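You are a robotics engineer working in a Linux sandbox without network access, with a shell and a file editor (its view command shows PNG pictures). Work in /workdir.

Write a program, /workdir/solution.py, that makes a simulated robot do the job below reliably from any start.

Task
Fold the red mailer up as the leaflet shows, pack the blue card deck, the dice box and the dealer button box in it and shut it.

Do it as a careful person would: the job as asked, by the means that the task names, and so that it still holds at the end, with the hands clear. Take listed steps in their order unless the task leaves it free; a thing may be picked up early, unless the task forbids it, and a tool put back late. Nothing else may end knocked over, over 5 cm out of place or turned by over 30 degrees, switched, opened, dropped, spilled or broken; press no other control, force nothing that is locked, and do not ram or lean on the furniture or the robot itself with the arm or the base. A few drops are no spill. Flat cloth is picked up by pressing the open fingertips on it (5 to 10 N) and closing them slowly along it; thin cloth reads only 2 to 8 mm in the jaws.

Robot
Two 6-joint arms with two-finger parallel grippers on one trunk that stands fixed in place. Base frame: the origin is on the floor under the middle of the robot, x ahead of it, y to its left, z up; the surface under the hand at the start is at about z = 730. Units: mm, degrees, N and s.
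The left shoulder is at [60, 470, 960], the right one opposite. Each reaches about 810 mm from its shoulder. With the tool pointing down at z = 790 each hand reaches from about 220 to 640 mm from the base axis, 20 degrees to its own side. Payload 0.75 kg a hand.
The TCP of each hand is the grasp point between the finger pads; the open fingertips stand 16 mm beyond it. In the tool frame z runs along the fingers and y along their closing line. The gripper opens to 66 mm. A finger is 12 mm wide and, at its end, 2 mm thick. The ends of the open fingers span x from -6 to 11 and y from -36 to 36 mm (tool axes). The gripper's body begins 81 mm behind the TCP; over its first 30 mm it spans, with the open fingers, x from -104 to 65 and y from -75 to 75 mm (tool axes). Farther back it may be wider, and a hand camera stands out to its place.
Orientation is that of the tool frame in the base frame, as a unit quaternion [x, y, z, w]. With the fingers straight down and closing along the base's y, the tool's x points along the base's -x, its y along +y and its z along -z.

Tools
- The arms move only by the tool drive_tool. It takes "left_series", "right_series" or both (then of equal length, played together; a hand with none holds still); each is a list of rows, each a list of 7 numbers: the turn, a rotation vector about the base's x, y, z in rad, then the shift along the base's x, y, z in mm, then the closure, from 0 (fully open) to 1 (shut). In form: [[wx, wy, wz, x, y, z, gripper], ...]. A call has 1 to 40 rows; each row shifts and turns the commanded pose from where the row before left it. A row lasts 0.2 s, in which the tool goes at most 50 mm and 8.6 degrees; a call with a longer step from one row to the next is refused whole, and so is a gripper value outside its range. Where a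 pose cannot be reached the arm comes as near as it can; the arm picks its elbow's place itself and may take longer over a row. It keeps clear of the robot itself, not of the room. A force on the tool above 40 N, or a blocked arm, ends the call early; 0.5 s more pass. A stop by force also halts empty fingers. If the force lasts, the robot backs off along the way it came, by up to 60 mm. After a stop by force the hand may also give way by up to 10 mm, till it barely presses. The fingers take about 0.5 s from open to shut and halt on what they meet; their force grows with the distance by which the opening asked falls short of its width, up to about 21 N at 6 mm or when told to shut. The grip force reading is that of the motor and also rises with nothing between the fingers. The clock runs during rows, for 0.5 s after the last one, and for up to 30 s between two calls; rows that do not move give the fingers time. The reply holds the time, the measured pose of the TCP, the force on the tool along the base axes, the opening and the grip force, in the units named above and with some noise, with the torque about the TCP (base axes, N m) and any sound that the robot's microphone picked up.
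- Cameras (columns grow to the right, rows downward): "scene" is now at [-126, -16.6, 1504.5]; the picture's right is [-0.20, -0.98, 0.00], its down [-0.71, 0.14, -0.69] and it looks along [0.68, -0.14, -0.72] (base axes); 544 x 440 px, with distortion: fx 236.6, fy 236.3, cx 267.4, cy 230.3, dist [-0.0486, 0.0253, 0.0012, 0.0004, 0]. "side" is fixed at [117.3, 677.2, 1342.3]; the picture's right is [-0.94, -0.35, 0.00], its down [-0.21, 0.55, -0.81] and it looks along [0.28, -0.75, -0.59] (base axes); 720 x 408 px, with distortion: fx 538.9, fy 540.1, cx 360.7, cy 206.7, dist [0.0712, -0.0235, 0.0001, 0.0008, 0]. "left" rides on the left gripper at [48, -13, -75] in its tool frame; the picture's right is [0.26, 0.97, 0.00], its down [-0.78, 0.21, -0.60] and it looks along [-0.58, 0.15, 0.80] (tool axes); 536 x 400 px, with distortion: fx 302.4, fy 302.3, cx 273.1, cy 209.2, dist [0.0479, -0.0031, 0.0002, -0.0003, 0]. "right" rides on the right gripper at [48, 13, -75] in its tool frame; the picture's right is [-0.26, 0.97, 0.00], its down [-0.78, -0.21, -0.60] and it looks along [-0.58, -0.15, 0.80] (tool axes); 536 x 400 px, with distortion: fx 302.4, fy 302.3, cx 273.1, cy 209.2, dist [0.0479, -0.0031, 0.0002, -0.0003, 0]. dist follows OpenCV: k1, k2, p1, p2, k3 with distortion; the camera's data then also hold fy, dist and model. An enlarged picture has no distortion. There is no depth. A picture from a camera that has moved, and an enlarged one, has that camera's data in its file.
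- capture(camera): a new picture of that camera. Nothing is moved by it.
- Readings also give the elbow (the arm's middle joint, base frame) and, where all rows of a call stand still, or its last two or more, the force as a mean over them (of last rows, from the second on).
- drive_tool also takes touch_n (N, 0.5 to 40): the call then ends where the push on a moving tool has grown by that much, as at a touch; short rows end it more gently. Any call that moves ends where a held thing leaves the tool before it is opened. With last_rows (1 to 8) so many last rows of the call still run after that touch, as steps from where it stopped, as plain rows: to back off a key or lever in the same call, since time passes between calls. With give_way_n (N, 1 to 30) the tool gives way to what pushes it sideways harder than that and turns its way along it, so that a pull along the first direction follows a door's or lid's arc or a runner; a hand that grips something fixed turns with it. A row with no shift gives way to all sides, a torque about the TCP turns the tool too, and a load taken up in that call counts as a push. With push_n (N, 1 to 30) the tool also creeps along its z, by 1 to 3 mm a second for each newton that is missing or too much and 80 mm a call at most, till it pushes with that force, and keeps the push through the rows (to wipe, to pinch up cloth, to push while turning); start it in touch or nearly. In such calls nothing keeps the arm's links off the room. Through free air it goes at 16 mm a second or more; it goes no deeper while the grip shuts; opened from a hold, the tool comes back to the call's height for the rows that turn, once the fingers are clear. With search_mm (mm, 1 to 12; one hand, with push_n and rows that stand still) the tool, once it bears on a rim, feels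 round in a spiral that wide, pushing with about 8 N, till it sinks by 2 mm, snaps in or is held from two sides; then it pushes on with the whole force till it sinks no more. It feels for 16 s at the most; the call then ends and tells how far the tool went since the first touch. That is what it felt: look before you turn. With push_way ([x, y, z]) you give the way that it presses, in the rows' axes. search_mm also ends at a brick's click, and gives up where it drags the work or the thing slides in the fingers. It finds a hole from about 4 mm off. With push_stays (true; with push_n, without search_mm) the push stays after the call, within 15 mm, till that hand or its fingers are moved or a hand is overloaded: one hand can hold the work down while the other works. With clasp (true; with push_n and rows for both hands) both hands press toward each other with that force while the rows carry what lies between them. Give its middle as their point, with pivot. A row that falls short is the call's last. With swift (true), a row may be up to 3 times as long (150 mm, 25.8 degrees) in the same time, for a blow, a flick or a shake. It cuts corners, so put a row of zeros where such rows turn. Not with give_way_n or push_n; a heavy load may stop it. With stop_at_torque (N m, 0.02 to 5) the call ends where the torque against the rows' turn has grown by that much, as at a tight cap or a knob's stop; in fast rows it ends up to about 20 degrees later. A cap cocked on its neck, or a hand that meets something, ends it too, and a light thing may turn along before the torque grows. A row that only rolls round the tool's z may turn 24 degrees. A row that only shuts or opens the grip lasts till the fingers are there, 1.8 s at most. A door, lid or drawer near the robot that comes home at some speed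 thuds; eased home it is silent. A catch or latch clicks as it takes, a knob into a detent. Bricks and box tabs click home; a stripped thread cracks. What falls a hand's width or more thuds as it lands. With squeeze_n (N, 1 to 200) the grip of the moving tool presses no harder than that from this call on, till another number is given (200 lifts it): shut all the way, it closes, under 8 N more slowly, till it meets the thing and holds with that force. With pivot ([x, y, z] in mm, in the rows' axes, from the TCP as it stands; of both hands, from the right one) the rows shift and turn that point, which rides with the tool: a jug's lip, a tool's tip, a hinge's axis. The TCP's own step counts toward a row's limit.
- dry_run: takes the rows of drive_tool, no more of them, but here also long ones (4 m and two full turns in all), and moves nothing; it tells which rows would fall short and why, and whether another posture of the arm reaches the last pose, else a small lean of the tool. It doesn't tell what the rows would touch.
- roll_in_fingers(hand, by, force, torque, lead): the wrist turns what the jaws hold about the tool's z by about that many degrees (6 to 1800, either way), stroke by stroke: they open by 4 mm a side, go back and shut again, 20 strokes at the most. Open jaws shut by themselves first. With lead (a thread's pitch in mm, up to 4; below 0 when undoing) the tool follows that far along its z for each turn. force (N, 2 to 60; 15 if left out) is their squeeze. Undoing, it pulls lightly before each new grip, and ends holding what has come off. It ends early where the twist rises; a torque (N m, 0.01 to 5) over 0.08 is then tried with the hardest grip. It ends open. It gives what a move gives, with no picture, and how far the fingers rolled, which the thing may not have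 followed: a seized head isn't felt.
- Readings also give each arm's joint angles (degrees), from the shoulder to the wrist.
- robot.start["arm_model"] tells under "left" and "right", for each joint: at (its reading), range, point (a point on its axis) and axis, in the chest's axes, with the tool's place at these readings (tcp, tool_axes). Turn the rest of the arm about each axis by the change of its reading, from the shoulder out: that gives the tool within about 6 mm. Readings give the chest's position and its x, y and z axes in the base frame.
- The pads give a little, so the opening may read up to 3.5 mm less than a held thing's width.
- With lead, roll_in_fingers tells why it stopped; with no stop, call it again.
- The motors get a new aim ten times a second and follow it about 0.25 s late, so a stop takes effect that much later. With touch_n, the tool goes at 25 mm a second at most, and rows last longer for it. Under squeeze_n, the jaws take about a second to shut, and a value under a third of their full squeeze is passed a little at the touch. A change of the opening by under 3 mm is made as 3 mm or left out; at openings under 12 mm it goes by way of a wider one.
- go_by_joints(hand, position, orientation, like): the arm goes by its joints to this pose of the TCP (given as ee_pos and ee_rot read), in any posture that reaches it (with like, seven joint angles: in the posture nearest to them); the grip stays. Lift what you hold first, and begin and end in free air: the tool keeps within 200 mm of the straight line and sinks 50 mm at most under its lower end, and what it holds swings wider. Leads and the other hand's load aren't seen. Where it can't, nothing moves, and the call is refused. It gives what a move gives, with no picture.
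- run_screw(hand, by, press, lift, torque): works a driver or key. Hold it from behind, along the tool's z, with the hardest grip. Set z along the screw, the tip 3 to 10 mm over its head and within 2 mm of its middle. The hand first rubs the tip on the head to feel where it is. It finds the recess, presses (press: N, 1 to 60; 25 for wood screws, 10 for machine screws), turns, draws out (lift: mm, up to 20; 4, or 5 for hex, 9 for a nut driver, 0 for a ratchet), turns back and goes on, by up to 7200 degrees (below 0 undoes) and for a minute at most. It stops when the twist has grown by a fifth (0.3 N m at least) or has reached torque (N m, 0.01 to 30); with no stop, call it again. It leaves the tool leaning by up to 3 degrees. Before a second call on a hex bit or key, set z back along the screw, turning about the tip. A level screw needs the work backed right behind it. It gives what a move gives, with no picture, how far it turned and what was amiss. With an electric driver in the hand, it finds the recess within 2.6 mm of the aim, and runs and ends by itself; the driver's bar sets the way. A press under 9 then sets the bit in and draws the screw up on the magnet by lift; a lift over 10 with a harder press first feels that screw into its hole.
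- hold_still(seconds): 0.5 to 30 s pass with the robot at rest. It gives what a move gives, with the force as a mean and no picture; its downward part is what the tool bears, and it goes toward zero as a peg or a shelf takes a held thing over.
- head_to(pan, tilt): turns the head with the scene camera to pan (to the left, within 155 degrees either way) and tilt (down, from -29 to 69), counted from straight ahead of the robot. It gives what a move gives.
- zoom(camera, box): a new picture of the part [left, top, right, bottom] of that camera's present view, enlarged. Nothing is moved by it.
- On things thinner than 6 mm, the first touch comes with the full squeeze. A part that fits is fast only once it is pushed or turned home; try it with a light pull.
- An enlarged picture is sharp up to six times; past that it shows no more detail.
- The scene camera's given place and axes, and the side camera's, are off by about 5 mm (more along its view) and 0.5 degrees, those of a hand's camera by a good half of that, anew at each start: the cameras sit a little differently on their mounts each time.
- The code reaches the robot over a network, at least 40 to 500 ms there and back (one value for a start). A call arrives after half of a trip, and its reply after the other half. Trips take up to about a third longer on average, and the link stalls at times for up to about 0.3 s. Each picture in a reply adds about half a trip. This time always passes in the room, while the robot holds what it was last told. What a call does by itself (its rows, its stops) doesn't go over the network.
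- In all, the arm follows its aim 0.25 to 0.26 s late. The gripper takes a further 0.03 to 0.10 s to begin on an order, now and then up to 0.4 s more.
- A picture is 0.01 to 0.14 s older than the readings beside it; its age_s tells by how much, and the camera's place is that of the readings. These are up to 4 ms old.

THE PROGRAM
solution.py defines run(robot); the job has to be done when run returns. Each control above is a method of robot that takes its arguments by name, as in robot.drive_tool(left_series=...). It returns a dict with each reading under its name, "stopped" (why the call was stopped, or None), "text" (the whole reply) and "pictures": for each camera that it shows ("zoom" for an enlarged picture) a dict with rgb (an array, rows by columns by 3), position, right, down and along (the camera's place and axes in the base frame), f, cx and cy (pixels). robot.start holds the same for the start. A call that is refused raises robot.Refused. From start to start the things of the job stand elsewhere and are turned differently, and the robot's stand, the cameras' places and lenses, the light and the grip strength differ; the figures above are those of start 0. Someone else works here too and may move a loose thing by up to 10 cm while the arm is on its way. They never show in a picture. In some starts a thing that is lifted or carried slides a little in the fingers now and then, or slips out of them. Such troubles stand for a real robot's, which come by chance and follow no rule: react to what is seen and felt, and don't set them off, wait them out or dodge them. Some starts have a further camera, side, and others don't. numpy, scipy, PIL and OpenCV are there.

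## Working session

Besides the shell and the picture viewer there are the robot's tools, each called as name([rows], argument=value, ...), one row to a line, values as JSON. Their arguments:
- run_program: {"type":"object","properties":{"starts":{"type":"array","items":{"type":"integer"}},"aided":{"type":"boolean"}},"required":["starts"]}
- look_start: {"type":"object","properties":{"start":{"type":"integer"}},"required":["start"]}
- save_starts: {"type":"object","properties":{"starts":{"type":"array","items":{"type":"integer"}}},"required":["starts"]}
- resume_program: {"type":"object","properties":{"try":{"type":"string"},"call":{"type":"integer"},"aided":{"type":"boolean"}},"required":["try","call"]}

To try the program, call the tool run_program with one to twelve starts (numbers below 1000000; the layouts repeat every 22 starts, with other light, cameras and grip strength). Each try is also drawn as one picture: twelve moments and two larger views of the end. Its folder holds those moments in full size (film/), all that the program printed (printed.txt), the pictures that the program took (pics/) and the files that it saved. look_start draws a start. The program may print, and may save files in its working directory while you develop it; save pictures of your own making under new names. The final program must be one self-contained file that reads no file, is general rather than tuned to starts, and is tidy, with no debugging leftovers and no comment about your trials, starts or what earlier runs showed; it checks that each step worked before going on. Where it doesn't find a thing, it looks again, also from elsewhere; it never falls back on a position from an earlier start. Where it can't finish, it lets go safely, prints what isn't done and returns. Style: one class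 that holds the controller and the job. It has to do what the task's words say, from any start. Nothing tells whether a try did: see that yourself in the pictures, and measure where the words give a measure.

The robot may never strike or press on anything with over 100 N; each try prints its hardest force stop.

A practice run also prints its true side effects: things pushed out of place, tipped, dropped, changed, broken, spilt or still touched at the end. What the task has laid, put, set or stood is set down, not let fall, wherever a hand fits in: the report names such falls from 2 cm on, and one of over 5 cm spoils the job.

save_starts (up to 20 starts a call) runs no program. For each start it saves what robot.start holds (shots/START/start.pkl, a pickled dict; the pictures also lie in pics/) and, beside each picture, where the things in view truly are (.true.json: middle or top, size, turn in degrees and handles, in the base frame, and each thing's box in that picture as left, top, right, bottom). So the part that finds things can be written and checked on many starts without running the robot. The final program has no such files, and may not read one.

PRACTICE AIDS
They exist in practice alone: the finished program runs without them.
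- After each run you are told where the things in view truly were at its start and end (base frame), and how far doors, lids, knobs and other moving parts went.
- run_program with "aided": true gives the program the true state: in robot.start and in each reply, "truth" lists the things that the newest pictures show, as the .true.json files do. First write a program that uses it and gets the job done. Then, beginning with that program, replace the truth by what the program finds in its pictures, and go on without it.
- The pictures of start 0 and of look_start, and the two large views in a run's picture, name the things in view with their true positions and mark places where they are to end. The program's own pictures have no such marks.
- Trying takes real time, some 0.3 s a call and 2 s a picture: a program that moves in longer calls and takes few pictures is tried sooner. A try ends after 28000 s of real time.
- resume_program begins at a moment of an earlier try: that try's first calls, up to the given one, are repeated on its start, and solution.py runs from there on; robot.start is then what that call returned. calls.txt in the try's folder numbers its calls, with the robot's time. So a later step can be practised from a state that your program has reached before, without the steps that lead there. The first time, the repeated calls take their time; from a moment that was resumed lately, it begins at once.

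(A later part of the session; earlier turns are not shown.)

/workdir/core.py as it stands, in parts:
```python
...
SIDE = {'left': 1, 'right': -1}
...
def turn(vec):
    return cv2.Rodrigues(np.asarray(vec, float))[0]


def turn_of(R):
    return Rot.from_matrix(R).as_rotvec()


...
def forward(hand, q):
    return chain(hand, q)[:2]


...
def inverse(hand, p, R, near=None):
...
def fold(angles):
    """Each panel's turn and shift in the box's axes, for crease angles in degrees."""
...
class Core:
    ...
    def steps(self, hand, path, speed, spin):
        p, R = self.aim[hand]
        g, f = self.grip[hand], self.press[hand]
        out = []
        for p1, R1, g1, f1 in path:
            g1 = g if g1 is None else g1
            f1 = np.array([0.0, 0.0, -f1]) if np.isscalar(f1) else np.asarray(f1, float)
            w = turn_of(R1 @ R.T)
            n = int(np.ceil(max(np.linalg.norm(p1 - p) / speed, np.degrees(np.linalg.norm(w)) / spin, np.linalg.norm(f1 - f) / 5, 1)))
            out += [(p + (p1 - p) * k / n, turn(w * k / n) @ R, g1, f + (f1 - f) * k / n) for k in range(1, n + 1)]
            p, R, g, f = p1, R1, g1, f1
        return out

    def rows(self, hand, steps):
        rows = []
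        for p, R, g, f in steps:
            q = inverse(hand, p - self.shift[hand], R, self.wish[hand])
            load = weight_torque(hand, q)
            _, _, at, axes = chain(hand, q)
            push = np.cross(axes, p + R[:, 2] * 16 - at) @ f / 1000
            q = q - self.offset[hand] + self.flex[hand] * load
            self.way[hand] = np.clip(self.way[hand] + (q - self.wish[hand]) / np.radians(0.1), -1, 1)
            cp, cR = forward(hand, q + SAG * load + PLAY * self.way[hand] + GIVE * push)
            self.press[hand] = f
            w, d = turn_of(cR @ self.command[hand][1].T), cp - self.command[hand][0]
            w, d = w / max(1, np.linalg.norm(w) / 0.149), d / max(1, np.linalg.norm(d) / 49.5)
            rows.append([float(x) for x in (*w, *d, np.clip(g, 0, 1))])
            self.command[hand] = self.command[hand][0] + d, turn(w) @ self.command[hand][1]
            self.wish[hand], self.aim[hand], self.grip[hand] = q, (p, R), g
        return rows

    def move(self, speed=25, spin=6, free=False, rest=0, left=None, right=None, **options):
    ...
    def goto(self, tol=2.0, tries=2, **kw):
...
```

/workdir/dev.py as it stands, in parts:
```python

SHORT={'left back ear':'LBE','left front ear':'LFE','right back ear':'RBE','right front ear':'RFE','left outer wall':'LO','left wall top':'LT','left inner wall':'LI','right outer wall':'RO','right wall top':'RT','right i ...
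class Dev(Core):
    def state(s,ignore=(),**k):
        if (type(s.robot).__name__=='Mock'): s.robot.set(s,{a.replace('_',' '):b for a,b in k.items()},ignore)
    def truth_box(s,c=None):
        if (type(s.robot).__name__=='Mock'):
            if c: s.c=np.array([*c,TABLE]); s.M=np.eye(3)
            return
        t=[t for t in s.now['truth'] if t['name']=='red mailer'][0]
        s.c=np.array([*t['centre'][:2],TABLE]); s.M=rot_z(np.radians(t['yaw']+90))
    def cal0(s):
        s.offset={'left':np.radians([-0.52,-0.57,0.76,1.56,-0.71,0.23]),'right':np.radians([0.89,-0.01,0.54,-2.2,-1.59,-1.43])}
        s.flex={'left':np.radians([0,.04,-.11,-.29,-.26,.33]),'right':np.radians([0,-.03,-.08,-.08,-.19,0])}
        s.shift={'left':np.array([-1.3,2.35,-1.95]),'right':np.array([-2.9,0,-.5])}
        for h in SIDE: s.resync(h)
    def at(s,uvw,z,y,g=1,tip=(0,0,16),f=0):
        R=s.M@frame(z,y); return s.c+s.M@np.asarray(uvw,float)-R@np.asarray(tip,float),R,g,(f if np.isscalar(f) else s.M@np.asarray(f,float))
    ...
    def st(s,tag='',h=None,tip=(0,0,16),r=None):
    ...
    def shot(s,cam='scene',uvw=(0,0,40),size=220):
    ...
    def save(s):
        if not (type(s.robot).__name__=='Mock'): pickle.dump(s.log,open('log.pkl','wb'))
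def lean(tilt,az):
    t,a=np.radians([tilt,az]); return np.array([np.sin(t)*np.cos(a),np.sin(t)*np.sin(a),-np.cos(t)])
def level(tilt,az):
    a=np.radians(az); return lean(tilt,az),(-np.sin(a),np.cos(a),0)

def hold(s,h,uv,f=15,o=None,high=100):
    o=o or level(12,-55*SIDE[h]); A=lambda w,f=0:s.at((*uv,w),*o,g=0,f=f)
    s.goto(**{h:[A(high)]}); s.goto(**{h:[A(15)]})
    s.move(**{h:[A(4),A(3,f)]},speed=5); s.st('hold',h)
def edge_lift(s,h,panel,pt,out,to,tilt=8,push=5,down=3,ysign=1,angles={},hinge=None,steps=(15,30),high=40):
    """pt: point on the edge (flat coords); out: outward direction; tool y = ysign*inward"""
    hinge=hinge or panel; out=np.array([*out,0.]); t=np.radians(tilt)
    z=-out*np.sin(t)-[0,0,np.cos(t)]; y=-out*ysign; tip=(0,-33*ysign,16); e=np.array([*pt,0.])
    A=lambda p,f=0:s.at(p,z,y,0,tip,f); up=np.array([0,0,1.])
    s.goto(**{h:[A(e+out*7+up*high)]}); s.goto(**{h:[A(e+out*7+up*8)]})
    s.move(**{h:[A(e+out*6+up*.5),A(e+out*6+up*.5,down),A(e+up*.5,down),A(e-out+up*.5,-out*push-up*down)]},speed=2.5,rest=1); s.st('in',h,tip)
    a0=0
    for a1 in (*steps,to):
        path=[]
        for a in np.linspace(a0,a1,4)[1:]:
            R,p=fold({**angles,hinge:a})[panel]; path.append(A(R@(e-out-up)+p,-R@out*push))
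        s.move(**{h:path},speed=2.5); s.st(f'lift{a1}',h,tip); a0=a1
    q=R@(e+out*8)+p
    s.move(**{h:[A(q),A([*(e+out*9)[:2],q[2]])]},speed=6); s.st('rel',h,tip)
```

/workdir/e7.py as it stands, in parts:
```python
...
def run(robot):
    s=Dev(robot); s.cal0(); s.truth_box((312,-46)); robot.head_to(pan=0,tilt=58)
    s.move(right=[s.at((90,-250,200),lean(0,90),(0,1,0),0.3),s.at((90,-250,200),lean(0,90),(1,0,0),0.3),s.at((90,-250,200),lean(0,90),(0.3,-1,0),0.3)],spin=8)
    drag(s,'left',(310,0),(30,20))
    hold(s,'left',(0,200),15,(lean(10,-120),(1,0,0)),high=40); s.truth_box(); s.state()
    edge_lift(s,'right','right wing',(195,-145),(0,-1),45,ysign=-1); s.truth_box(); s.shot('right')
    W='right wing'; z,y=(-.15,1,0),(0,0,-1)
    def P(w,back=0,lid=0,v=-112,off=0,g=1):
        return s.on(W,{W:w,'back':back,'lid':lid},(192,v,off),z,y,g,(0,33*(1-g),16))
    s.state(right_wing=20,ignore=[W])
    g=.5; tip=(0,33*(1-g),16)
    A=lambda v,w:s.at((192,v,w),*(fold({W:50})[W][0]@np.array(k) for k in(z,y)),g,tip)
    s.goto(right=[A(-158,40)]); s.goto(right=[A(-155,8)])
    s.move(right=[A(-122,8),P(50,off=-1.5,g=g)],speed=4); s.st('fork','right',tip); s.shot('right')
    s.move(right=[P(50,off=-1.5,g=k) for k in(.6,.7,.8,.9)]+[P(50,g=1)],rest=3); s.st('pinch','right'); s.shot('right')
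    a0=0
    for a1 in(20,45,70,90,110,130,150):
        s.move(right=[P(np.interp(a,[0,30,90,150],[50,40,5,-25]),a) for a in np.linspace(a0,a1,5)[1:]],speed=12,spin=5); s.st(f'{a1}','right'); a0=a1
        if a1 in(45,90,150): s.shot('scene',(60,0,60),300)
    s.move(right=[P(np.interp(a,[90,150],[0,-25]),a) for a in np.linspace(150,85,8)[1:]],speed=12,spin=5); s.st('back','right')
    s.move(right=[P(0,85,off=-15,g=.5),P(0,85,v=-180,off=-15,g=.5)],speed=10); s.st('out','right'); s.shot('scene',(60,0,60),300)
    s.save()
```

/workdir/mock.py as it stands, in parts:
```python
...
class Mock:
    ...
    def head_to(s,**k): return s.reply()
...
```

```bash
cd /workdir && python3 - <<'E'
s=open('core.py').read()
old=s[s.index("            w = turn_of(R1 @ R.T)\n            n ="):s.index("            p, R, g, f = p1, R1, g1, f1")]
new='''            q, q1 = inverse(hand, p, R), inverse(hand, p1, R1)
            w = turn_of(R1 @ R.T)
            wide = np.degrees(np.linalg.norm(w)) > 35 or abs(q1[5] - q[5]) > np.pi
            swing = np.degrees(max(np.linalg.norm(w), wide * abs(q1[5] - q[5]) * 1.2))
            n = int(np.ceil(max(np.linalg.norm(p1 - p) / speed, swing / spin, np.linalg.norm(f1 - f) / 5, 1)))
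            for k in np.arange(1, n + 1) / n:
                out.append((p + (p1 - p) * k, forward(hand, q + (q1 - q) * k)[1] if wide else turn(w * k) @ R, g1, f + (f1 - f) * k))
'''
s=s.replace(old,new).replace("q = inverse(hand, p - self.shift[hand], R, self.wish[hand])","q = inverse(hand, p - self.shift[hand], R)")
open('core.py','w').write(s)
s=open('e7.py').read()
s=s.replace(",s.at((90,-250,200),lean(0,90),(1,0,0),0.3),s.at((90,-250,200),lean(0,90),(0.3,-1,0),0.3)],spin=8)","])").replace(",ysign=-1)",")")
s=s.replace("s.goto(right=[A(-158,40)]);","s.move(right=[s.at((170,-150,90),lean(8,90),(0,1,0),g)]); s.goto(right=[A(-158,90),A(-158,40)],spin=7);")
open('e7.py','w').write(s)
E
cat core.py dev.py e7.py > solution.py && python3 mock.py
```

```text
hold       l[61,51,71,-2,46,7] r[27,8,102,0,70,27] 
drag       l[60,49,75,-2,44,6] r[27,8,102,0,70,27] 
drag       l[60,47,78,-1,42,6] r[27,8,102,0,70,27] 
drag       l[59,46,82,-1,41,5] r[27,8,102,0,70,27] 
drag       l[58,44,85,-1,39,4] r[27,8,102,0,70,27] 
hold       l[41,28,119,18,33,-64] r[27,8,102,0,70,27] 
in         l[41,28,119,18,33,-64] r[36,56,59,7,60,33] 
lift15     l[41,28,119,18,33,-64] r[37,55,59,7,62,33] 
lift30     l[41,28,119,18,33,-64] r[37,54,57,7,64,34] 
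lift45     l[41,28,119,18,33,-64] r[38,54,54,7,66,35] 
rel        l[41,28,119,18,33,-64] r[36,50,62,7,64,33] 
fork       l[41,28,119,18,33,-64] r[27,55,68,49,57,176] r:lim6=-1
pinch      l[41,28,119,18,33,-64] r[26,55,70,50,57,174] r:lim6=-1
20         l[41,28,119,18,33,-64] r[27,41,93,70,39,141] r:lim6=5
45         l[41,28,119,18,33,-64] r[28,32,113,111,42,80] 
70         l[41,28,119,18,33,-64] r[27,32,123,122,61,41] 
90         l[41,28,119,18,33,-64] r[27,34,126,117,71,19] 
110        l[41,28,119,18,33,-64] r[28,33,129,112,73,-3] 
130        l[41,28,119,18,33,-64] r[31,31,132,110,67,-24] 
150        l[41,28,119,18,33,-64] r[38,29,136,115,57,-46] 
back       l[41,28,119,18,33,-64] r[24,36,118,108,72,29] 
out        l[41,28,119,18,33,-64] r[13,34,124,99,77,27] 
```

```bash
cd /workdir && sed -i 's/z,y=(-.15,1,0)/z,y=(.06,1,0)/' e7.py && cat core.py dev.py e7.py > solution.py && python3 mock.py | tail -12
```

```text
rel        l[41,28,119,18,33,-64] r[36,50,62,7,64,33] 
fork       l[41,28,119,18,33,-64] r[29,48,82,57,40,168] r:lim6=5
pinch      l[41,28,119,18,33,-64] r[28,48,84,58,39,165] r:lim6=7
20         l[41,28,119,18,33,-64] r[30,38,103,99,30,114] 
45         l[41,28,119,18,33,-64] r[30,35,119,136,50,59] 
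70         l[41,28,119,18,33,-64] r[28,39,124,133,76,31] 
90         l[41,28,119,18,33,-64] r[26,42,123,121,86,12] r:d405-table=24
110        l[41,28,119,18,33,-64] r[27,42,123,110,86,-6] r:d405-table=19
130        l[41,28,119,18,33,-64] r[28,40,125,102,79,-24] r:d405-table=20
150        l[41,28,119,18,33,-64] r[33,36,129,101,67,-40] 
back       l[41,28,119,18,33,-64] r[24,44,117,114,85,22] r:d405-table=22
out        l[41,28,119,18,33,-64] r[13,43,122,104,90,20] r:d405-table=23
```

run_program(starts=[0], aided=true)

```text
start 0: the program ran to its end; ended at 92 s after 49 calls; force stops 0; side effects: mo box left inner is still touched; picture: runs/012_start0/film.png
truly, at the start (base frame, mm): red mailer middle [312.0, -46.0, 731.0], turned -83.0 degrees; blue card deck middle [551.0, 270.0, 739.0], turned -101.0 degrees; red mailer inside top [316.0, -45.0, 733.0], turned -83.0 degrees; dice box middle [527.0, -207.0, 739.0], turned 27.0 degrees; dealer button box middle [532.0, -305.0, 738.0], turned 78.0 degrees; red mailer left back ear middle [388.0, 86.0, 731.0], turned to 0.0 degrees (shut 90.0, open 0.0); red mailer left outer wall middle [295.0, 86.0, 731.0], turned to -0.0 degrees (shut 90.0, open 0.0); red mailer left wall top middle [291.0, 123.0, 731.0], turned to 0.0 degrees (shut 90.0, open 0.0); red mailer left inner wall middle [286.0, 159.0, 731.0], turned to 0.0 degrees (shut 90.0, open 0.0); red mailer back wall middle [404.0, -34.0, 731.0], turned to -0.0 degrees (shut 90.0, open 0.0); red mailer left front ear middle [206.0, 63.0, 731.0], turned to -0.0 degrees (shut 90.0, open 0.0); red mailer left lid wing middle [481.0, 89.0, 731.0], turned to 0.0 degrees (shut 90.0, open 0.0); red mailer right inner wall middle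 [338.0, -251.0, 731.0], turned to 0.0 degrees (shut 90.0, open 0.0); red mailer right wall top middle [333.0, -214.0, 731.0], turned to 0.0 degrees (shut 90.0, open 0.0); red mailer right back ear middle [418.0, -154.0, 731.0], turned to 0.0 degrees (shut 90.0, open 0.0); red mailer right outer wall middle [329.0, -177.0, 731.0], turned to -0.0 degrees (shut 90.0, open 0.0)
truly, at the end (base frame, mm): red mailer middle [311.0, -15.0, 732.0], turned -84.0 degrees; blue card deck middle [551.0, 270.0, 739.0], turned -101.0 degrees; red mailer inside top [315.0, -15.0, 733.0], turned -84.0 degrees; dice box middle [527.0, -207.0, 739.0], turned 27.0 degrees; dealer button box middle [532.0, -305.0, 738.0], turned 78.0 degrees; red mailer left inner wall middle [288.0, 190.0, 731.0], turned to 0.8 degrees (shut 90.0, open 0.0); red mailer left wall top middle [292.0, 154.0, 731.0], turned to -0.7 degrees (shut 90.0, open 0.0); red mailer left outer wall middle [296.0, 117.0, 732.0], turned to -0.1 degrees (shut 90.0, open 0.0); red mailer left back ear middle [389.0, 116.0, 732.0], turned to 0.2 degrees (shut 90.0, open 0.0); red mailer left front ear middle [206.0, 95.0, 732.0], turned to 0.1 degrees (shut 90.0, open 0.0); red mailer right inner wall middle [334.0, -220.0, 732.0], turned to -0.0 degrees (shut 90.0, open 0.0); red mailer right wall top middle [330.0, -184.0, 732.0], turned to -0.0 degrees (shut 90.0, open 0.0); red mailer right back ear middle [416.0, -125.0, 732.0], turned to 0.0 degrees (shut 90.0, open 0.0); red mailer right outer wall middle [326.0, -147.0, 732.0], turned to 0.0 degrees (shut 90.0, open 0.0); red mailer right lid wing middle [507.0, -106.0, 732.0], turned to 0.9 degrees (shut 90.0, open 0.0); red mailer left lid wing middle [482.0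, 117.0, 732.0], turned to -0.0 degrees (shut 90.0, open 0.0)
truly, parts that move: red mailer left back ear turns from 90 (shut) to 0 (open) degrees: 0 at the start, 0 to 0.2 on the way, 0.2 at the end; red mailer left outer wall turns from 90 (shut) to 0 (open) degrees: -0 at the start, -0.1 to 0.7 on the way, -0.1 at the end; red mailer left wall top turns from 90 (shut) to 0 (open) degrees: 0 at the start, -0.7 to 0.5 on the way, -0.7 at the end; red mailer left inner wall turns from 90 (shut) to 0 (open) degrees: 0 at the start, 0 to 1 on the way, 0.8 at the end; red mailer back wall turns from 90 (shut) to 0 (open) degrees: -0 at the start, -0 to 0.2 on the way, 0 at the end; red mailer left front ear turns from 90 (shut) to 0 (open) degrees: -0 at the start, -0 to 0.2 on the way, 0.1 at the end; red mailer left lid wing turns from 90 (shut) to 0 (open) degrees: 0 at the start, 0 to 0 on the way, -0 at the end; red mailer right inner wall turns from 90 (shut) to 0 (open) degrees: 0 at the start, -0.1 to 0 on the way, -0 at the end
] F[  3.5 -11.    4.8] w65  F=0.1 LO=0.1 
hold       t=25 box [308.0, -14.0, 732.0] 6 tilt 0 l:[  2.1 199.5   5.2] F[-7.1 10.6 26.1] w65  F=0.1 LI=0.2 LO=-0.1 LT=-0.2 
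in         t=33 box [309.0, -14.0, 732.0] 6 tilt 0 r:[ 197.9 -146.1    0.4] F[-14.4 -13.    6.9] w66  LI=0.3 LO=-0.1 LT=-0.3 
lift15     t=35 box [311.0, -14.0, 737.0] 6 tilt 2 r:[ 200.3 -144.9   14.3] F[19.   5.1 -5.6] w66  B=0.2 LBE=0.2 LFE=0.1 LI=1.0 LO=0.7 LT=0.5 RW=3.1 
lift30     t=37 box [311.0, -14.0, 732.0] 6 tilt 0 r:[ 186.7 -124.5   23.3] F[ 0.7  0.9 -5.7] w66  LBE=0.2 LFE=0.2 LI=0.8 LO=-0.1 LT=-0.6 RW=1.0 
lift45     t=39 box [311.0, -14.0, 732.0] 6 tilt 0 r:[ 190.3 -120.1   38.9] F[-15.2  -9.1   1.8] w66  LBE=0.2 LFE=0.2 LI=0.8 LO=-0.1 LT=-0.6 RW=1.0 
rel        t=42 box [311.0, -15.0, 732.0] 6 tilt 0 r:[ 194.3 -155.2   45.5] F[16.  10.6 -3.9] w66  LBE=0.2 LFE=0.2 LI=0.8 LO=-0.1 LT=-0.6 RW=1.0 
fork       t=60 box [311.0, -15.0, 732.0] 6 tilt 0 r:[ 192.2 -104.7   22.3] F[-1.  -1.7 -5.8] w33  LBE=0.2 LFE=0.1 LI=0.8 LO=-0.1 LT=-0.6 RW=1.0 
pinch      t=63 box [311.0, -15.0, 732.0] 6 tilt 0 r:[ 191.5 -104.1   23.9] F[1.9 0.7 2.5] w0  LBE=0.2 LFE=0.1 LI=0.8 LO=-0.1 LT=-0.6 RW=1.0 
20         t=67 box [311.0, -15.0, 732.0] 6 tilt 0 r:[ 177.6 -106.3   63.9] F[ 9.4  3.6 -6.1] w0  LBE=0.2 LFE=0.1 LI=0.8 LO=-0.1 LT=-0.6 RW=1.0 
45         t=69 box [311.0, -15.0, 732.0] 6 tilt 0 r:[ 143.9 -110.7  107. ] F[0.4 0.9 3.5] w0  LBE=0.2 LFE=0.1 LI=0.8 LO=-0.1 LT=-0.6 RW=1.0 
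70         t=73 box [311.0, -15.0, 732.0] 6 tilt 0 r:[  96.2 -112.9  129.4] F[1.7 2.  3.8] w0  LBE=0.2 LFE=0.1 LI=0.8 LO=-0.1 LT=-0.6 RI=-0.1 RW=1.0 
90         t=75 box [311.0, -15.0, 732.0] 6 tilt 0 r:[  57.3 -112.   135.7] F[-5.  -0.5  6. ] w0  LBE=0.2 LFE=0.1 LI=0.8 LO=-0.1 LT=-0.6 RI=-0.1 RW=1.0 
110        t=78 box [311.0, -15.0, 732.0] 6 tilt 0 r:[  15.6 -114.1  128.6] F[ 5.1  1.6 -7.3] w0  LBE=0.2 LFE=0.1 LI=0.8 LO=-0.1 LT=-0.6 RFE=0.1 RI=-0.1 
130        t=81 box [311.0, -15.0, 732.0] 6 tilt 0 r:[ -22.7 -113.2  108.3] F[ 5.   0.6 -7. ] w0  LBE=0.2 LFE=0.1 LI=0.8 LO=-0.1 LT=-0.7 RFE=0.1 
150        t=83 box [311.0, -15.0, 732.0] 6 tilt 0 r:[ -52.8 -111.1   79.1] F[ 6.7  1.1 -7.1] w0  LBE=0.2 LFE=0.1 LI=0.8 LO=-0.1 LT=-0.7 RFE=0.1 
back       t=89 box [311.0, -15.0, 732.0] 6 tilt 0 r:[  71.5 -113.3  136.5] F[-6.  -1.3  4.5] w0  LBE=0.2 LFE=0.1 LI=0.8 LO=-0.1 LT=-0.7 RW=0.9 
out        t=92 box [311.0, -15.0, 732.0] 6 tilt 0 r:[  67.7 -181.2  136.1] F[ 6.1  1.2 -7.8] w33  LBE=0.2 LFE=0.1 LI=0.8 LO=-0.1 LT=-0.7 RW=0.9
```

```bash
cd /workdir && head -8 runs/012_start0/printed.txt
```

```text
hold       t=12 box [312.0, -46.0, 731.0] 7 tilt 0 l:[30.5 18.9  3.1] F[-1.2  5.6 15.6] w66   
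drag       t=13 box [309.0, -40.0, 731.0] 7 tilt 0 l:[25.6 17.9  2.5] F[  0.8 -10.3  10.6] w66  F=0.1 LO=0.1 
drag       t=15 box [308.0, -33.0, 731.0] 6 tilt 0 l:[23.5 15.9  3.1] F[  2.4 -11.    7. ] w65  F=0.1 LO=0.1 
drag       t=16 box [307.0, -25.0, 731.0] 6 tilt 0 l:[21.8 15.7  2.6] F[  2.9 -11.2   6.5] w66  F=0.1 LO=0.1 RO=0.1 
drag       t=17 box [307.0, -20.0, 731.0] 6 tilt 0 l:[20.8 12.4  3. ] F[  3.5 -11.    4.8] w65  F=0.1 LO=0.1 
hold       t=25 box [308.0, -14.0, 732.0] 6 tilt 0 l:[  2.1 199.5   5.2] F[-7.1 10.6 26.1] w65  F=0.1 LI=0.2 LO=-0.1 LT=-0.2 
in         t=33 box [309.0, -14.0, 732.0] 6 tilt 0 r:[ 197.9 -146.1    0.4] F[-14.4 -13.    6.9] w66  LI=0.3 LO=-0.1 LT=-0.3 
lift15     t=35 box [311.0, -14.0, 737.0] 6 tilt 2 r:[ 200.3 -144.9   14.3] F[19.   5.1 -5.6] w66  B=0.2 LBE=0.2 LFE=0.1 LI=1.0 LO=0.7 LT=0.5 RW=3.1 
```

```bash
cd /workdir
cat > e8.py <<'E'
def run(robot):
    s=Dev(robot); s.cal0(); s.truth_box((312,-46)); robot.head_to(pan=0,tilt=58)
    s.move(left=[s.at((50,250,200),lean(0,90),(0,1,0),0.3)])
    h='right'; o=(lean(5,30),(0,1,0)); tip=(0,0,16)
    for f,d,sp in((3,(0,-30),4),(8,(0,30),4),(20,(0,-30),4),(8,(0,30),12),(8,(-20,0),4),(8,(20,0),4)):
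        A=lambda u,v,w,f=0:s.at((u,v,w),*o,1,tip,f)
        s.goto(right=[A(30,-20,25)]); s.move(right=[A(30,-20,5),A(30,-20,2.5,f)],speed=4,rest=1); print('--',f,d,sp); s.st('press',h)
        s.move(right=[A(30+d[0],-20+d[1],2.5,(d[0]/30*f*.7,d[1]/30*f*.7,-f))],speed=sp,rest=1); s.st('drag',h)
        s.move(right=[A(30+d[0],-20+d[1],25)],speed=8); s.st('up',h); s.truth_box()
    s.move(right=[s.at((90,-170,100),lean(0,90),(0,1,0),0)])
    hold(s,'left',(15,30),18); s.truth_box(); s.shot('right')
    edge_lift(s,h,'right back ear',(88,-151),(0,-1),50,steps=(15,30,40))
    A=lambda u,v,w,f=0:s.at((u,v,w),lean(10,60),(0,1,0),1,tip,f)
    s.move(right=[A(88,-170,70),A(88,-130,60),A(88,-132,25)],speed=10)
    s.move(right=[A(88,-135,3,4)],speed=4,rest=2); s.st('flat',h)
    s.move(right=[A(88,-135,50)],speed=8); s.st('rel',h)
    s.save()
E
cat core.py dev.py e8.py > solution.py && python3 mock.py | grep =
```

```text
in         l[62,48,77,-2,43,8] r[39,37,99,10,40,32] hands=22
lift15     l[62,48,77,-2,43,8] r[39,35,98,9,42,33] hands=17
lift30     l[62,48,77,-2,43,8] r[40,34,97,9,44,34] hands=16
lift40     l[62,48,77,-2,43,8] r[40,34,96,9,45,35] hands=15
lift50     l[62,48,77,-2,43,8] r[41,33,95,8,47,36] hands=13
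rel        l[62,48,77,-2,43,8] r[38,30,100,9,46,32] hands=15
flat       l[62,48,77,-2,43,8] r[39,34,106,7,31,32] hands=27
rel        l[62,48,77,-2,43,8] r[39,28,106,6,38,34] hands=29
```

run_program(starts=[0], aided=true)

```text
start 0: the program ran to its end; ended at 95 s after 50 calls; force stops 0; side effects: mo box is still touched; picture: runs/013_start0/film.png
truly, at the start (base frame, mm): red mailer middle [312.0, -46.0, 731.0], turned -83.0 degrees; blue card deck middle [551.0, 270.0, 739.0], turned -101.0 degrees; red mailer inside top [316.0, -45.0, 733.0], turned -83.0 degrees; dice box middle [527.0, -207.0, 739.0], turned 27.0 degrees; dealer button box middle [532.0, -305.0, 738.0], turned 78.0 degrees; red mailer left back ear middle [388.0, 86.0, 731.0], turned to 0.0 degrees (shut 90.0, open 0.0); red mailer left outer wall middle [295.0, 86.0, 731.0], turned to -0.0 degrees (shut 90.0, open 0.0); red mailer left wall top middle [291.0, 123.0, 731.0], turned to 0.0 degrees (shut 90.0, open 0.0); red mailer left inner wall middle [286.0, 159.0, 731.0], turned to 0.0 degrees (shut 90.0, open 0.0); red mailer back wall middle [404.0, -34.0, 731.0], turned to -0.0 degrees (shut 90.0, open 0.0); red mailer left front ear middle [206.0, 63.0, 731.0], turned to -0.0 degrees (shut 90.0, open 0.0); red mailer left lid wing middle [481.0, 89.0, 731.0], turned to 0.0 degrees (shut 90.0, open 0.0); red mailer right inner wall middle [338.0, -251.0, 731.0], turned to 0.0 degrees (shut 90.0, open 0.0); red mailer right wall top middle [333.0, -214.0, 731.0], turned to 0.0 degrees (shut 90.0, open 0.0); red mailer right back ear middle [418.0, -154.0, 731.0], turned to 0.0 degrees (shut 90.0, open 0.0); red mailer right outer wall middle [329.0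, -177.0, 731.0], turned to -0.0 degrees (shut 90.0, open 0.0)
truly, at the end (base frame, mm): red mailer middle [315.0, -47.0, 731.0], turned -82.0 degrees; blue card deck middle [551.0, 270.0, 739.0], turned -101.0 degrees; red mailer inside top [319.0, -46.0, 733.0], turned -82.0 degrees; dice box middle [530.0, -216.0, 739.0], turned 17.0 degrees; dealer button box middle [532.0, -305.0, 738.0], turned 78.0 degrees; red mailer right back ear middle [423.0, -154.0, 733.0], turned to 3.2 degrees (shut 90.0, open 0.0); red mailer back wall middle [407.0, -33.0, 731.0], turned to 0.0 degrees (shut 90.0, open 0.0); red mailer left outer wall middle [296.0, 84.0, 731.0], turned to 0.0 degrees (shut 90.0, open 0.0); red mailer right outer wall middle [334.0, -178.0, 732.0], turned to 0.0 degrees (shut 90.0, open 0.0); red mailer front wall middle [223.0, -60.0, 732.0], turned to 0.1 degrees (shut 90.0, open 0.0); red mailer right wall top middle [340.0, -215.0, 732.0], turned to -0.1 degrees (shut 90.0, open 0.0); red mailer right lid wing middle [514.0, -131.0, 732.0], turned to 0.6 degrees (shut 90.0, open 0.0); red mailer left back ear middle [388.0, 86.0, 732.0], turned to 0.0 degrees (shut 90.0, open 0.0); red mailer right inner wall middle [345.0, -251.0, 732.0], turned to 0.0 degrees (shut 90.0, open 0.0); red mailer left front ear middle [207.0, 60.0, 732.0], turned to 0.0 degrees (shut 90.0, open 0.0); red mailer left wall top middle [291.0, 121.0, 732.0], turned to -0.0 degrees (shut 90.0, open 0.0)
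truly, parts that move: red mailer left back ear turns from 90 (shut) to 0 (open) degrees: 0 at the start, 0 to 0 on the way, 0 at the end; red mailer left outer wall turns from 90 (shut) to 0 (open) degrees: -0 at the start, -0 to 0.1 on the way, 0 at the end; red mailer left wall top turns from 90 (shut) to 0 (open) degrees: 0 at the start, 0 to 0 on the way, -0 at the end; red mailer left inner wall turns from 90 (shut) to 0 (open) degrees: 0 at the start, 0 to 0 on the way, 0 at the end; red mailer back wall turns from 90 (shut) to 0 (open) degrees: -0 at the start, -0 to -0 on the way, 0 at the end; red mailer left front ear turns from 90 (shut) to 0 (open) degrees: -0 at the start, -0 to -0 on the way, 0 at the end; red mailer left lid wing turns from 90 (shut) to 0 (open) degrees: 0 at the start, 0 to 0 on the way, 0 at the end; red mailer right inner wall turns from 90 (shut) to 0 (open) degrees: 0 at the start, 0 to 0 on the way, 0 at the end
25.5] w0  RW=0.1 
drag       t=30 box [317.0, -72.0, 731.0] 8 tilt 0 r:[ 27.7 -58.1   3.1] F[ 3.  13.7 18.1] w0  F=0.1 LO=0.1 RO=0.6 RT=-0.1 RW=0.6 
up         t=32 box [317.0, -78.0, 731.0] 9 tilt 0 r:[ 26.5 -58.7  18.8] F[ 3.5  1.  -5.5] w0  F=0.1 RO=0.1 RT=-0.1 RW=0.6 
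-- 8 (0, 30) 12
press      t=38 box [317.0, -78.0, 731.0] 9 tilt 0 r:[ 32.  -19.6   3.1] F[-1.  -1.5 11. ] w0  F=0.1 RO=0.1 RT=-0.1 RW=0.6 
drag       t=40 box [314.0, -49.0, 731.0] 8 tilt 0 r:[30.4 16.   3. ] F[ -4.9 -10.    8. ] w0  F=0.1 RT=-0.1 
up         t=42 box [314.0, -49.0, 731.0] 8 tilt 0 r:[30.6 17.2 28.5] F[ 7.5  8.2 -6.4] w0  F=0.1 RT=-0.1 
-- 8 (-20, 0) 4
press      t=46 box [314.0, -49.0, 731.0] 8 tilt 0 r:[ 30.3 -21.5   3.4] F[-8.4 -7.3 13.6] w0  F=0.1 RT=-0.1 RW=0.6 
drag       t=48 box [301.0, -51.0, 731.0] 8 tilt 0 r:[ 12.6 -23.1   3.5] F[8.7 3.9 7.9] w0  F=0.1 RT=-0.1 RW=0.6 
up         t=50 box [297.0, -52.0, 732.0] 8 tilt 0 r:[  5.3 -21.3  20.9] F[ 3.2  4.8 -5.8] w0  F=0.1 RT=-0.1 
-- 8 (20, 0) 4
press      t=53 box [298.0, -51.0, 731.0] 8 tilt 0 r:[ 29.2 -23.3   3.2] F[ 1.1  2.3 14.7] w0  F=0.1 RT=-0.1 RW=0.6 
drag       t=56 box [314.0, -46.0, 731.0] 8 tilt 0 r:[ 49.5 -19.8   3.1] F[-9.1 -4.3 11. ] w0  F=0.1 RT=-0.1 RW=0.6 
up         t=57 box [315.0, -47.0, 731.0] 8 tilt 0 r:[ 54.4 -22.9  27.1] F[ 5.   5.5 -4.9] w0  F=0.1 RT=-0.1 RW=0.6 
hold       t=69 box [315.0, -47.0, 731.0] 8 tilt 0 l:[14.2 30.8  2.5] F[-0.8  5.1 20.1] w66  F=0.1 RT=-0.1 RW=0.6 
in         t=76 box [315.0, -47.0, 731.0] 8 tilt 0 r:[  88.9 -149.3    0.3] F[-7.3 -9.   3.1] w66  F=0.1 RBE=0.1 RT=-0.1 RW=0.6 
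lift15     t=78 box [315.0, -47.0, 731.0] 8 tilt 0 r:[  90.1 -148.2   12.1] F[ 4.1 -1.2 -6.4] w66  F=0.1 RBE=12.4 RT=-0.1 RW=0.6 
lift30     t=81 box [315.0, -47.0, 731.0] 8 tilt 0 r:[  85.4 -135.1   26.4] F[ 0.5 -0.9 -5.5] w66  F=0.1 RBE=3.4 RT=-0.1 RW=0.6 
lift40     t=83 box [315.0, -47.0, 731.0] 8 tilt 0 r:[  85.9 -132.5   32.7] F[ 0.9 -1.1 -5.8] w66  F=0.1 RBE=3.4 RT=-0.1 RW=0.6 
lift50     t=85 box [315.0, -47.0, 731.0] 8 tilt 0 r:[  84.8 -127.9   38.6] F[ 1.1 -0.9 -4.8] w66  F=0.1 RBE=3.4 RT=-0.1 RW=0.6 
rel        t=87 box [315.0, -47.0, 731.0] 8 tilt 0 r:[  87.4 -160.4   48. ] F[ 9.1  5.5 -4.5] w66  F=0.1 RBE=3.4 RT=-0.1 RW=0.6 
flat       t=93 box [315.0, -47.0, 731.0] 8 tilt 0 r:[  84.8 -134.9    3.4] F[-4.1 -1.6 12.9] w0  F=0.1 RBE=-0.1 RT=-0.1 RW=0.6 
rel        t=95 box [315.0, -47.0, 731.0] 8 tilt 0 r:[  89.5 -134.2   48.3] F[-0.  -0.1 -5.4] w0  F=0.1 RBE=3.2 RT=-0.1 RW=0.6
```

```bash
cd /workdir && head -11 runs/013_start0/printed.txt | cut -c1-110
```

```text
-- 3 (0, -30) 4
press      t=11 box [312.0, -45.0, 731.0] 7 tilt 0 r:[ 29.6 -17.5   3.5] F[-2.  -3.1  9.2] w0   
drag       t=13 box [314.0, -68.0, 731.0] 8 tilt 0 r:[ 27.6 -47.7   3.5] F[4.4 8.3 0.1] w0  RW=0.1 
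up         t=15 box [313.0, -70.0, 731.0] 9 tilt 0 r:[ 27.3 -53.9  20.1] F[ 4.1  3.9 -5.5] w0  RW=0.1 
-- 8 (0, 30) 4
press      t=20 box [313.0, -70.0, 731.0] 9 tilt 0 r:[ 29.4 -20.3   2.9] F[-2.3 -1.3 15. ] w0  RW=0.1 
drag       t=22 box [312.0, -39.0, 731.0] 8 tilt 0 r:[31.9 11.2  2.9] F[ -6.  -10.3  10.7] w0  RW=0.1 
up         t=24 box [312.0, -39.0, 731.0] 8 tilt 0 r:[28.5 15.  23.7] F[ 3.4  6.6 -5.2] w0   
-- 20 (0, -30) 4
press      t=28 box [312.0, -39.0, 731.0] 8 tilt 0 r:[ 27.8 -21.4   2.8] F[-5.7 -6.8 25.5] w0  RW=0.1 
drag       t=30 box [317.0, -72.0, 731.0] 8 tilt 0 r:[ 27.7 -58.1   3.1] F[ 3.  13.7 18.1] w0  F=0.1 LO=0.1 RO
```

```bash
cd /workdir && python3 - <<'E'
s=open('dev.py').read()
i=s.index('def edge_lift')
s=s[:i]+'''def edge_lift(s,h,panel,pt,out,steps,tilt=8,push=10,down=3,ysign=1,angles={},hinge=None,high=40,follow=0,gap=7,g=0,yaw=0,speed=2.5,mix=None):
    hinge=hinge or panel; out=np.array([*out,0.]); t=np.radians(tilt)
    z=-out*np.sin(t)-[0,0,np.cos(t)]; y=-out*ysign; tip=(0,-33*(1-g)*ysign,16); e=np.array([*pt,0.])
    z=turn(out*np.radians(yaw))@z
    A=lambda p,f=0,T=np.eye(3):s.at(p,T@z,T@y,g,tip,f); up=np.array([0,0,1.])
    s.goto(**{h:[A(e+out*gap+up*high)]}); s.goto(**{h:[A(e+out*gap+up*8)]},tol=1.2)
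    gap-=1
    s.move(**{h:[A(e+out*gap+up*.5),A(e+out*gap+up*.5,down),A(e+up*.5,down),A(e-out+up*.5,-out*push-up*down)]},speed=2.5,rest=1); s.st('in',h,tip)
    a0=0
    for a1 in steps:
        path=[]
        for a in np.linspace(a0,a1,4)[1:]:
            R,p=fold({**angles,**(mix(a) if mix else {hinge:a})})[panel]; T=turn(turn_of(R)*follow); path.append(A(R@(e-out-up)+p,-R@out*push,T))
        s.move(**{h:path},speed=speed); s.st(f'lift{a1}',h,tip); a0=a1
    q=R@(e+out*4)+p
    s.move(**{h:[A(q,0,T),A([*(e+out*7)[:2],q[2]],0,T)]},speed=6); s.st('rel',h,tip)
'''
open('dev.py','w').write(s)
E
cat > e9.py <<'E'
def run(robot):
    s=Dev(robot); s.cal0(); s.truth_box((312,-46)); robot.head_to(pan=0,tilt=58)
    h='right'
    s.move(right=[s.at((90,-220,200),lean(0,90),(0,1,0),0)])
    hold(s,'left',(15,50),20); s.truth_box(); s.state()
    s.goto(right=[s.at((-70,-150,100),lean(0,90),(0,1,0),0)]); s.shot('right')
    edge_lift(s,h,'right front ear',(-88,-151),(0,-1),(10,20,30,40,50),push=10); s.truth_box()
    s.goto(right=[s.at((-70,-190,80),lean(0,90),(0,1,0),0)]); s.shot('right')
    edge_lift(s,h,'right inner',(0,-240),(0,-1),(10,20,30,40),push=9,mix=lambda a:{'right outer':a*.7,'right top':a*.2,'right inner':a*.2}); s.truth_box()
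    s.goto(right=[s.at((0,-230,120),lean(0,90),(0,1,0),0),s.at((100,-120,100),lean(0,90),(-1,0,0),0)]); s.shot('right')
    edge_lift(s,h,'back',(124,-111),(1,0),(8,16,24,32,40),push=11,gap=5.5,tilt=5,follow=.7); s.shot('right')
    s.save()
E
cat core.py dev.py e9.py > solution.py && python3 mock.py | cut -c1-150
```

```text
hold       l[61,45,83,-2,40,7] r[31,11,98,0,71,31] 
in         l[61,45,83,-2,40,7] r[59,24,127,11,23,50] r:cam-plate=7 r:q5=22
lift10     l[61,45,83,-2,40,7] r[59,22,127,10,24,51] r:cam-plate=9
lift20     l[61,45,83,-2,40,7] r[60,21,127,9,26,52] r:cam-plate=18
lift30     l[61,45,83,-2,40,7] r[60,19,126,9,28,53] 
lift40     l[61,45,83,-2,40,7] r[60,19,125,8,30,54] 
lift50     l[61,45,83,-2,40,7] r[61,18,123,7,32,55] 
rel        l[61,45,83,-2,40,7] r[59,15,128,8,30,52] 
in         l[61,45,83,-2,40,7] r[37,23,129,16,24,23] 
lift10     l[61,45,83,-2,40,7] r[37,19,129,14,28,25] 
lift20     l[61,45,83,-2,40,7] r[38,16,128,12,32,28] 
lift30     l[61,45,83,-2,40,7] r[39,13,126,10,36,31] 
lift40     l[61,45,83,-2,40,7] r[40,11,123,9,40,34] 
rel        l[61,45,83,-2,40,7] r[35,8,128,10,40,28] 
in         l[61,45,83,-2,40,7] r[41,43,87,4,54,-52] hands=6
lift8      l[61,45,83,-2,40,7] r[43,39,92,-1,48,-47] hands=2
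lift16     l[61,45,83,-2,40,7] r[45,37,97,-6,42,-41] hands=1
lift24     l[61,45,83,-2,40,7] r[47,34,101,-14,37,-32] hands=2
lift32     l[61,45,83,-2,40,7] r[49,32,105,-24,33,-21] hands=1
lift40     l[61,45,83,-2,40,7] r[52,31,109,-37,31,-8] hands=1
rel        l[61,45,83,-2,40,7] r[49,32,106,-34,32,-13] hands=1
```

```bash
cd /workdir && python3 - <<'E'
s=open('dev.py').read()
s=s.replace("def hold(s,h,uv,f=15,o=None,high=100):\n    o=o or level(12,-55*SIDE[h]); A=lambda w,f=0:s.at((*uv,w),*o,g=0,f=f)","def hold(s,h,uv,f=15,o=None,high=100):\n    o=o or (lean(14,-80*SIDE[h]),(-SIDE[h],0,0)); A=lambda w,f=0:s.at((*uv,w),*o,g=1,f=f)")
open('dev.py','w').write(s)
s=open('e9.py').read()
s=s.replace("(-1,0,0),0)]); s.shot","(1,0,0),0)]); s.shot").replace("follow=.7)","follow=.7,ysign=-1)").replace("(15,50),20","(15,40),20")
open('e9.py','w').write(s)
E
cat core.py dev.py e9.py > solution.py && python3 mock.py | cut -c1-150 | grep -e = -e hold
```

```text
hold       l[59,46,81,8,40,144] r[31,11,98,0,71,31] 
in         l[59,46,81,8,40,144] r[59,24,127,11,23,50] r:cam-plate=7 r:q5=22
lift10     l[59,46,81,8,40,144] r[59,22,127,10,24,51] r:cam-plate=9
lift20     l[59,46,81,8,40,144] r[60,21,127,9,26,52] r:cam-plate=18
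lift40     l[59,46,81,8,40,144] r[52,31,109,-37,31,172] r:lim6=3
rel        l[59,46,81,8,40,144] r[49,32,106,-34,32,167] r:lim6=3
```

run_program(starts=[0], aided=true)

```text
start 0: the program ran to its end; ended at 99 s after 55 calls; force stops 0; side effects: mo box is still touched; picture: runs/014_start0/film.png
truly, at the start (base frame, mm): red mailer middle [312.0, -46.0, 731.0], turned -83.0 degrees; blue card deck middle [551.0, 270.0, 739.0], turned -101.0 degrees; red mailer inside top [316.0, -45.0, 733.0], turned -83.0 degrees; dice box middle [527.0, -207.0, 739.0], turned 27.0 degrees; dealer button box middle [532.0, -305.0, 738.0], turned 78.0 degrees; red mailer left back ear middle [388.0, 86.0, 731.0], turned to 0.0 degrees (shut 90.0, open 0.0); red mailer left outer wall middle [295.0, 86.0, 731.0], turned to -0.0 degrees (shut 90.0, open 0.0); red mailer left wall top middle [291.0, 123.0, 731.0], turned to 0.0 degrees (shut 90.0, open 0.0); red mailer left inner wall middle [286.0, 159.0, 731.0], turned to 0.0 degrees (shut 90.0, open 0.0); red mailer back wall middle [404.0, -34.0, 731.0], turned to -0.0 degrees (shut 90.0, open 0.0); red mailer left front ear middle [206.0, 63.0, 731.0], turned to -0.0 degrees (shut 90.0, open 0.0); red mailer left lid wing middle [481.0, 89.0, 731.0], turned to 0.0 degrees (shut 90.0, open 0.0); red mailer right inner wall middle [338.0, -251.0, 731.0], turned to 0.0 degrees (shut 90.0, open 0.0); red mailer right wall top middle [333.0, -214.0, 731.0], turned to 0.0 degrees (shut 90.0, open 0.0); red mailer right back ear middle [418.0, -154.0, 731.0], turned to 0.0 degrees (shut 90.0, open 0.0); red mailer right outer wall middle [329.0, -177.0, 731.0], turned to -0.0 degrees (shut 90.0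, open 0.0)
truly, at the end (base frame, mm): red mailer middle [307.0, -46.0, 731.0], turned -87.0 degrees; blue card deck middle [551.0, 270.0, 739.0], turned -101.0 degrees; red mailer inside top [311.0, -46.0, 733.0], turned -87.0 degrees; dice box middle [527.0, -207.0, 739.0], turned 27.0 degrees; dealer button box middle [532.0, -305.0, 738.0], turned 78.0 degrees; red mailer right back ear middle [405.0, -162.0, 732.0], turned to 0.0 degrees (shut 90.0, open 0.0); red mailer back wall middle [400.0, -40.0, 731.0], turned to 0.0 degrees (shut 90.0, open 0.0); red mailer right lid wing middle [497.0, -147.0, 732.0], turned to 0.1 degrees (shut 90.0, open 0.0); red mailer left outer wall middle [299.0, 86.0, 731.0], turned to 0.0 degrees (shut 90.0, open 0.0); red mailer left back ear middle [391.0, 81.0, 732.0], turned to 0.0 degrees (shut 90.0, open 0.0); red mailer front wall middle [214.0, -51.0, 732.0], turned to 0.1 degrees (shut 90.0, open 0.0); red mailer right outer wall middle [314.0, -178.0, 732.0], turned to 0.2 degrees (shut 90.0, open 0.0); red mailer left wall top middle [297.0, 124.0, 732.0], turned to -0.0 degrees (shut 90.0, open 0.0); red mailer left front ear middle [208.0, 70.0, 732.0], turned to 0.0 degrees (shut 90.0, open 0.0); red mailer lid middle [491.0, -35.0, 732.0], turned to -0.0 degrees (shut 90.0, open 0.0); red mailer right wall top middle [316.0, -215.0, 732.0], turned to -0.2 degrees (shut 90.0, open 0.0)
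truly, parts that move: red mailer left back ear turns from 90 (shut) to 0 (open) degrees: 0 at the start, 0 to 0 on the way, 0 at the end; red mailer left outer wall turns from 90 (shut) to 0 (open) degrees: -0 at the start, -0 to -0 on the way, 0 at the end; red mailer left wall top turns from 90 (shut) to 0 (open) degrees: 0 at the start, 0 to 0 on the way, -0 at the end; red mailer left inner wall turns from 90 (shut) to 0 (open) degrees: 0 at the start, 0 to 0 on the way, -0 at the end; red mailer back wall turns from 90 (shut) to 0 (open) degrees: -0 at the start, -0 to -0 on the way, 0 at the end; red mailer left front ear turns from 90 (shut) to 0 (open) degrees: -0 at the start, -0 to -0 on the way, 0 at the end; red mailer left lid wing turns from 90 (shut) to 0 (open) degrees: 0 at the start, 0 to 0 on the way, 0 at the end; red mailer right inner wall turns from 90 (shut) to 0 (open) degrees: 0 at the start, -0.2 to 9.4 on the way, -0.1 at the end
      t=31 box [312.0, -46.0, 731.0] 7 tilt 0 r:[ -87.9 -150.3    0.1] F[ -4.7 -13.    5.7] w66   
lift10     t=33 box [312.0, -45.0, 731.0] 7 tilt 0 r:[ -88.6 -149.3   10.3] F[-0.1 -6.8 -6.9] w66  RFE=10.7 RO=0.1 
lift20     t=35 box [312.0, -45.0, 731.0] 7 tilt 0 r:[ -88.5 -146.7   18.6] F[-0.  -7.6 -5.6] w66  RFE=19.7 RO=0.1 
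lift30     t=38 box [312.0, -45.0, 731.0] 7 tilt 0 r:[ -88.1 -142.1   28.1] F[-0.3 -6.7 -5.1] w66  RFE=30.0 RO=0.1 
lift40     t=40 box [312.0, -45.0, 731.0] 7 tilt 0 r:[ -87.7 -131.6   35.9] F[ 0.3 -0.4 -6.4] w66  RFE=9.4 RO=0.1 
lift50     t=42 box [312.0, -45.0, 731.0] 7 tilt 0 r:[ -88.  -126.9   43.7] F[-0.5 -0.5 -5.3] w66  RFE=9.4 RO=0.1 
rel        t=44 box [312.0, -45.0, 731.0] 7 tilt 0 r:[ -87.3 -159.5   46.8] F[ 4.9  5.5 -5.3] w66  RFE=9.4 
in         t=58 box [312.0, -45.0, 731.0] 7 tilt 0 r:[  -0.8 -240.5   -0.2] F[ -6.3 -12.    2.1] w66  RFE=9.4 RO=0.1 
lift10     t=61 box [312.0, -45.0, 731.0] 7 tilt 0 r:[   0.8 -236.1   25.2] F[-0.5 -6.6 -5.5] w66  RFE=9.4 RI=9.4 RO=1.1 RT=9.6 
lift20     t=64 box [312.0, -45.0, 731.0] 7 tilt 0 r:[  -2.6 -221.9   45.8] F[ 0.8 -1.  -6.2] w66  RFE=9.4 RI=-0.2 RO=0.7 RT=-0.4 
lift30     t=66 box [312.0, -45.0, 731.0] 7 tilt 0 r:[  -3.  -214.2   63.8] F[-0.2 -1.3 -5.4] w66  RFE=9.4 RI=-0.2 RO=0.7 RT=-0.4 
lift40     t=69 box [312.0, -45.0, 731.0] 7 tilt 0 r:[  -3.  -204.5   81.9] F[-0.  -1.1 -5.5] w66  RFE=9.4 RI=-0.2 RO=0.7 RT=-0.4 
rel        t=72 box [312.0, -45.0, 731.0] 7 tilt 0 r:[  -0.8 -246.5   88.8] F[ 7.1  3.6 -3.3] w66  RFE=9.4 RI=-0.2 RO=0.7 RT=-0.4 
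in         t=88 box [310.0, -46.0, 731.0] 6 tilt 0 r:[ 119.2 -114.1    0. ] F[14.3  3.1 -1. ] w66  F=0.1 RI=-0.2 RO=0.3 RT=-0.3 RW=0.1 
lift8      t=90 box [307.0, -46.0, 731.0] 3 tilt 0 r:[ 111.2 -112.5    3.2] F[ 7.8  0.6 -2.3] w66  F=0.1 RI=-0.1 RO=0.2 RT=-0.2 RW=0.1 
lift16     t=91 box [307.0, -46.0, 731.0] 3 tilt 0 r:[ 100.5 -105.1    7.5] F[ 8.4  6.  -5.2] w66  F=0.1 RI=-0.1 RO=0.2 RT=-0.2 RW=0.1 
lift24     t=93 box [307.0, -46.0, 731.0] 3 tilt 0 r:[  98.4 -107.1   13.8] F[ 7.8  5.5 -6.4] w66  F=0.1 RI=-0.1 RO=0.2 RT=-0.2 RW=0.1 
lift32     t=94 box [307.0, -46.0, 731.0] 3 tilt 0 r:[  96.  -107.9   21. ] F[ 7.6  5.5 -4.8] w66  F=0.1 RI=-0.1 RO=0.2 RT=-0.2 RW=0.1 
lift40     t=96 box [307.0, -46.0, 731.0] 3 tilt 0 r:[  93.4 -109.9   28.6] F[ 7.2  5.6 -6. ] w66  F=0.1 RI=-0.1 RO=0.2 RT=-0.2 RW=0.1 
rel        t=98 box [307.0, -46.0, 731.0] 3 tilt 0 r:[ 132.  -109.7   47. ] F[-7.4 -4.8  2.1] w66  F=0.1 RO=0.2 RT=-0.2 RW=0.1
```

```bash
cd /workdir && python3 - <<'E'
s=open('dev.py').read()
s=s.replace("tip=(0,-33*(1-g)*ysign,16); e=","tip=(0,-33*(1-g)*ysign if g<1 else 2*ysign,16); e=")
open('dev.py','w').write(s)
E
cat > e10.py <<'E'
def run(robot):
    s=Dev(robot); s.cal0(); s.truth_box((312,-46)); robot.head_to(pan=0,tilt=58)
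    h='right'
    s.move(right=[s.at((90,-220,200),lean(0,90),(0,1,0),0)])
    hold(s,'left',(15,50),26); s.truth_box(); s.state()
    s.goto(right=[s.at((-70,-150,100),lean(0,90),(0,1,0),0)]); s.shot('right')
    edge_lift(s,h,'right front ear',(-88,-151),(0,-1),(15,30,40,50),push=8,tilt=5,follow=.7); s.truth_box()
    s.goto(right=[s.at((-70,-190,80),lean(0,90),(0,1,0),0)]); s.shot('right')
    edge_lift(s,h,'right inner',(0,-240),(0,-1),(15,30,40,50,60),push=8,tilt=5,follow=.7,mix=lambda a:{'right top':a*.5,'right inner':a*.5}); s.truth_box()
    s.goto(right=[s.at((0,-230,120),lean(0,90),(0,1,0),0),s.at((88,-160,100),lean(20,90),(0,1,0),1)]); s.shot('right')
    edge_lift(s,h,'right back ear',(88,-151),(0,-1),(15,30,40,50),push=8,tilt=24,follow=.8,g=1); s.shot('right')
    s.save()
E
cat core.py dev.py e10.py > solution.py && python3 mock.py | cut -c1-150 | grep -e = -e hold
```

```text
hold       l[58,45,84,8,39,142] r[31,11,98,0,71,31] 
in         l[58,45,84,8,39,142] r[60,25,125,6,26,55] r:cam-plate=7
lift15     l[58,45,84,8,39,142] r[64,27,117,-4,41,66] r:cam-plate=9
lift30     l[58,45,84,8,39,142] r[66,32,107,-8,56,71] r:cam-plate=15
lift40     l[58,45,84,8,39,142] r[68,36,100,-9,66,73] r:cam-plate=13
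lift50     l[58,45,84,8,39,142] r[69,41,93,-11,75,74] r:cam-plate=9 hands=32
rel        l[58,45,84,8,39,142] r[68,37,100,-11,72,74] hands=34 r:cam-plate=11
```

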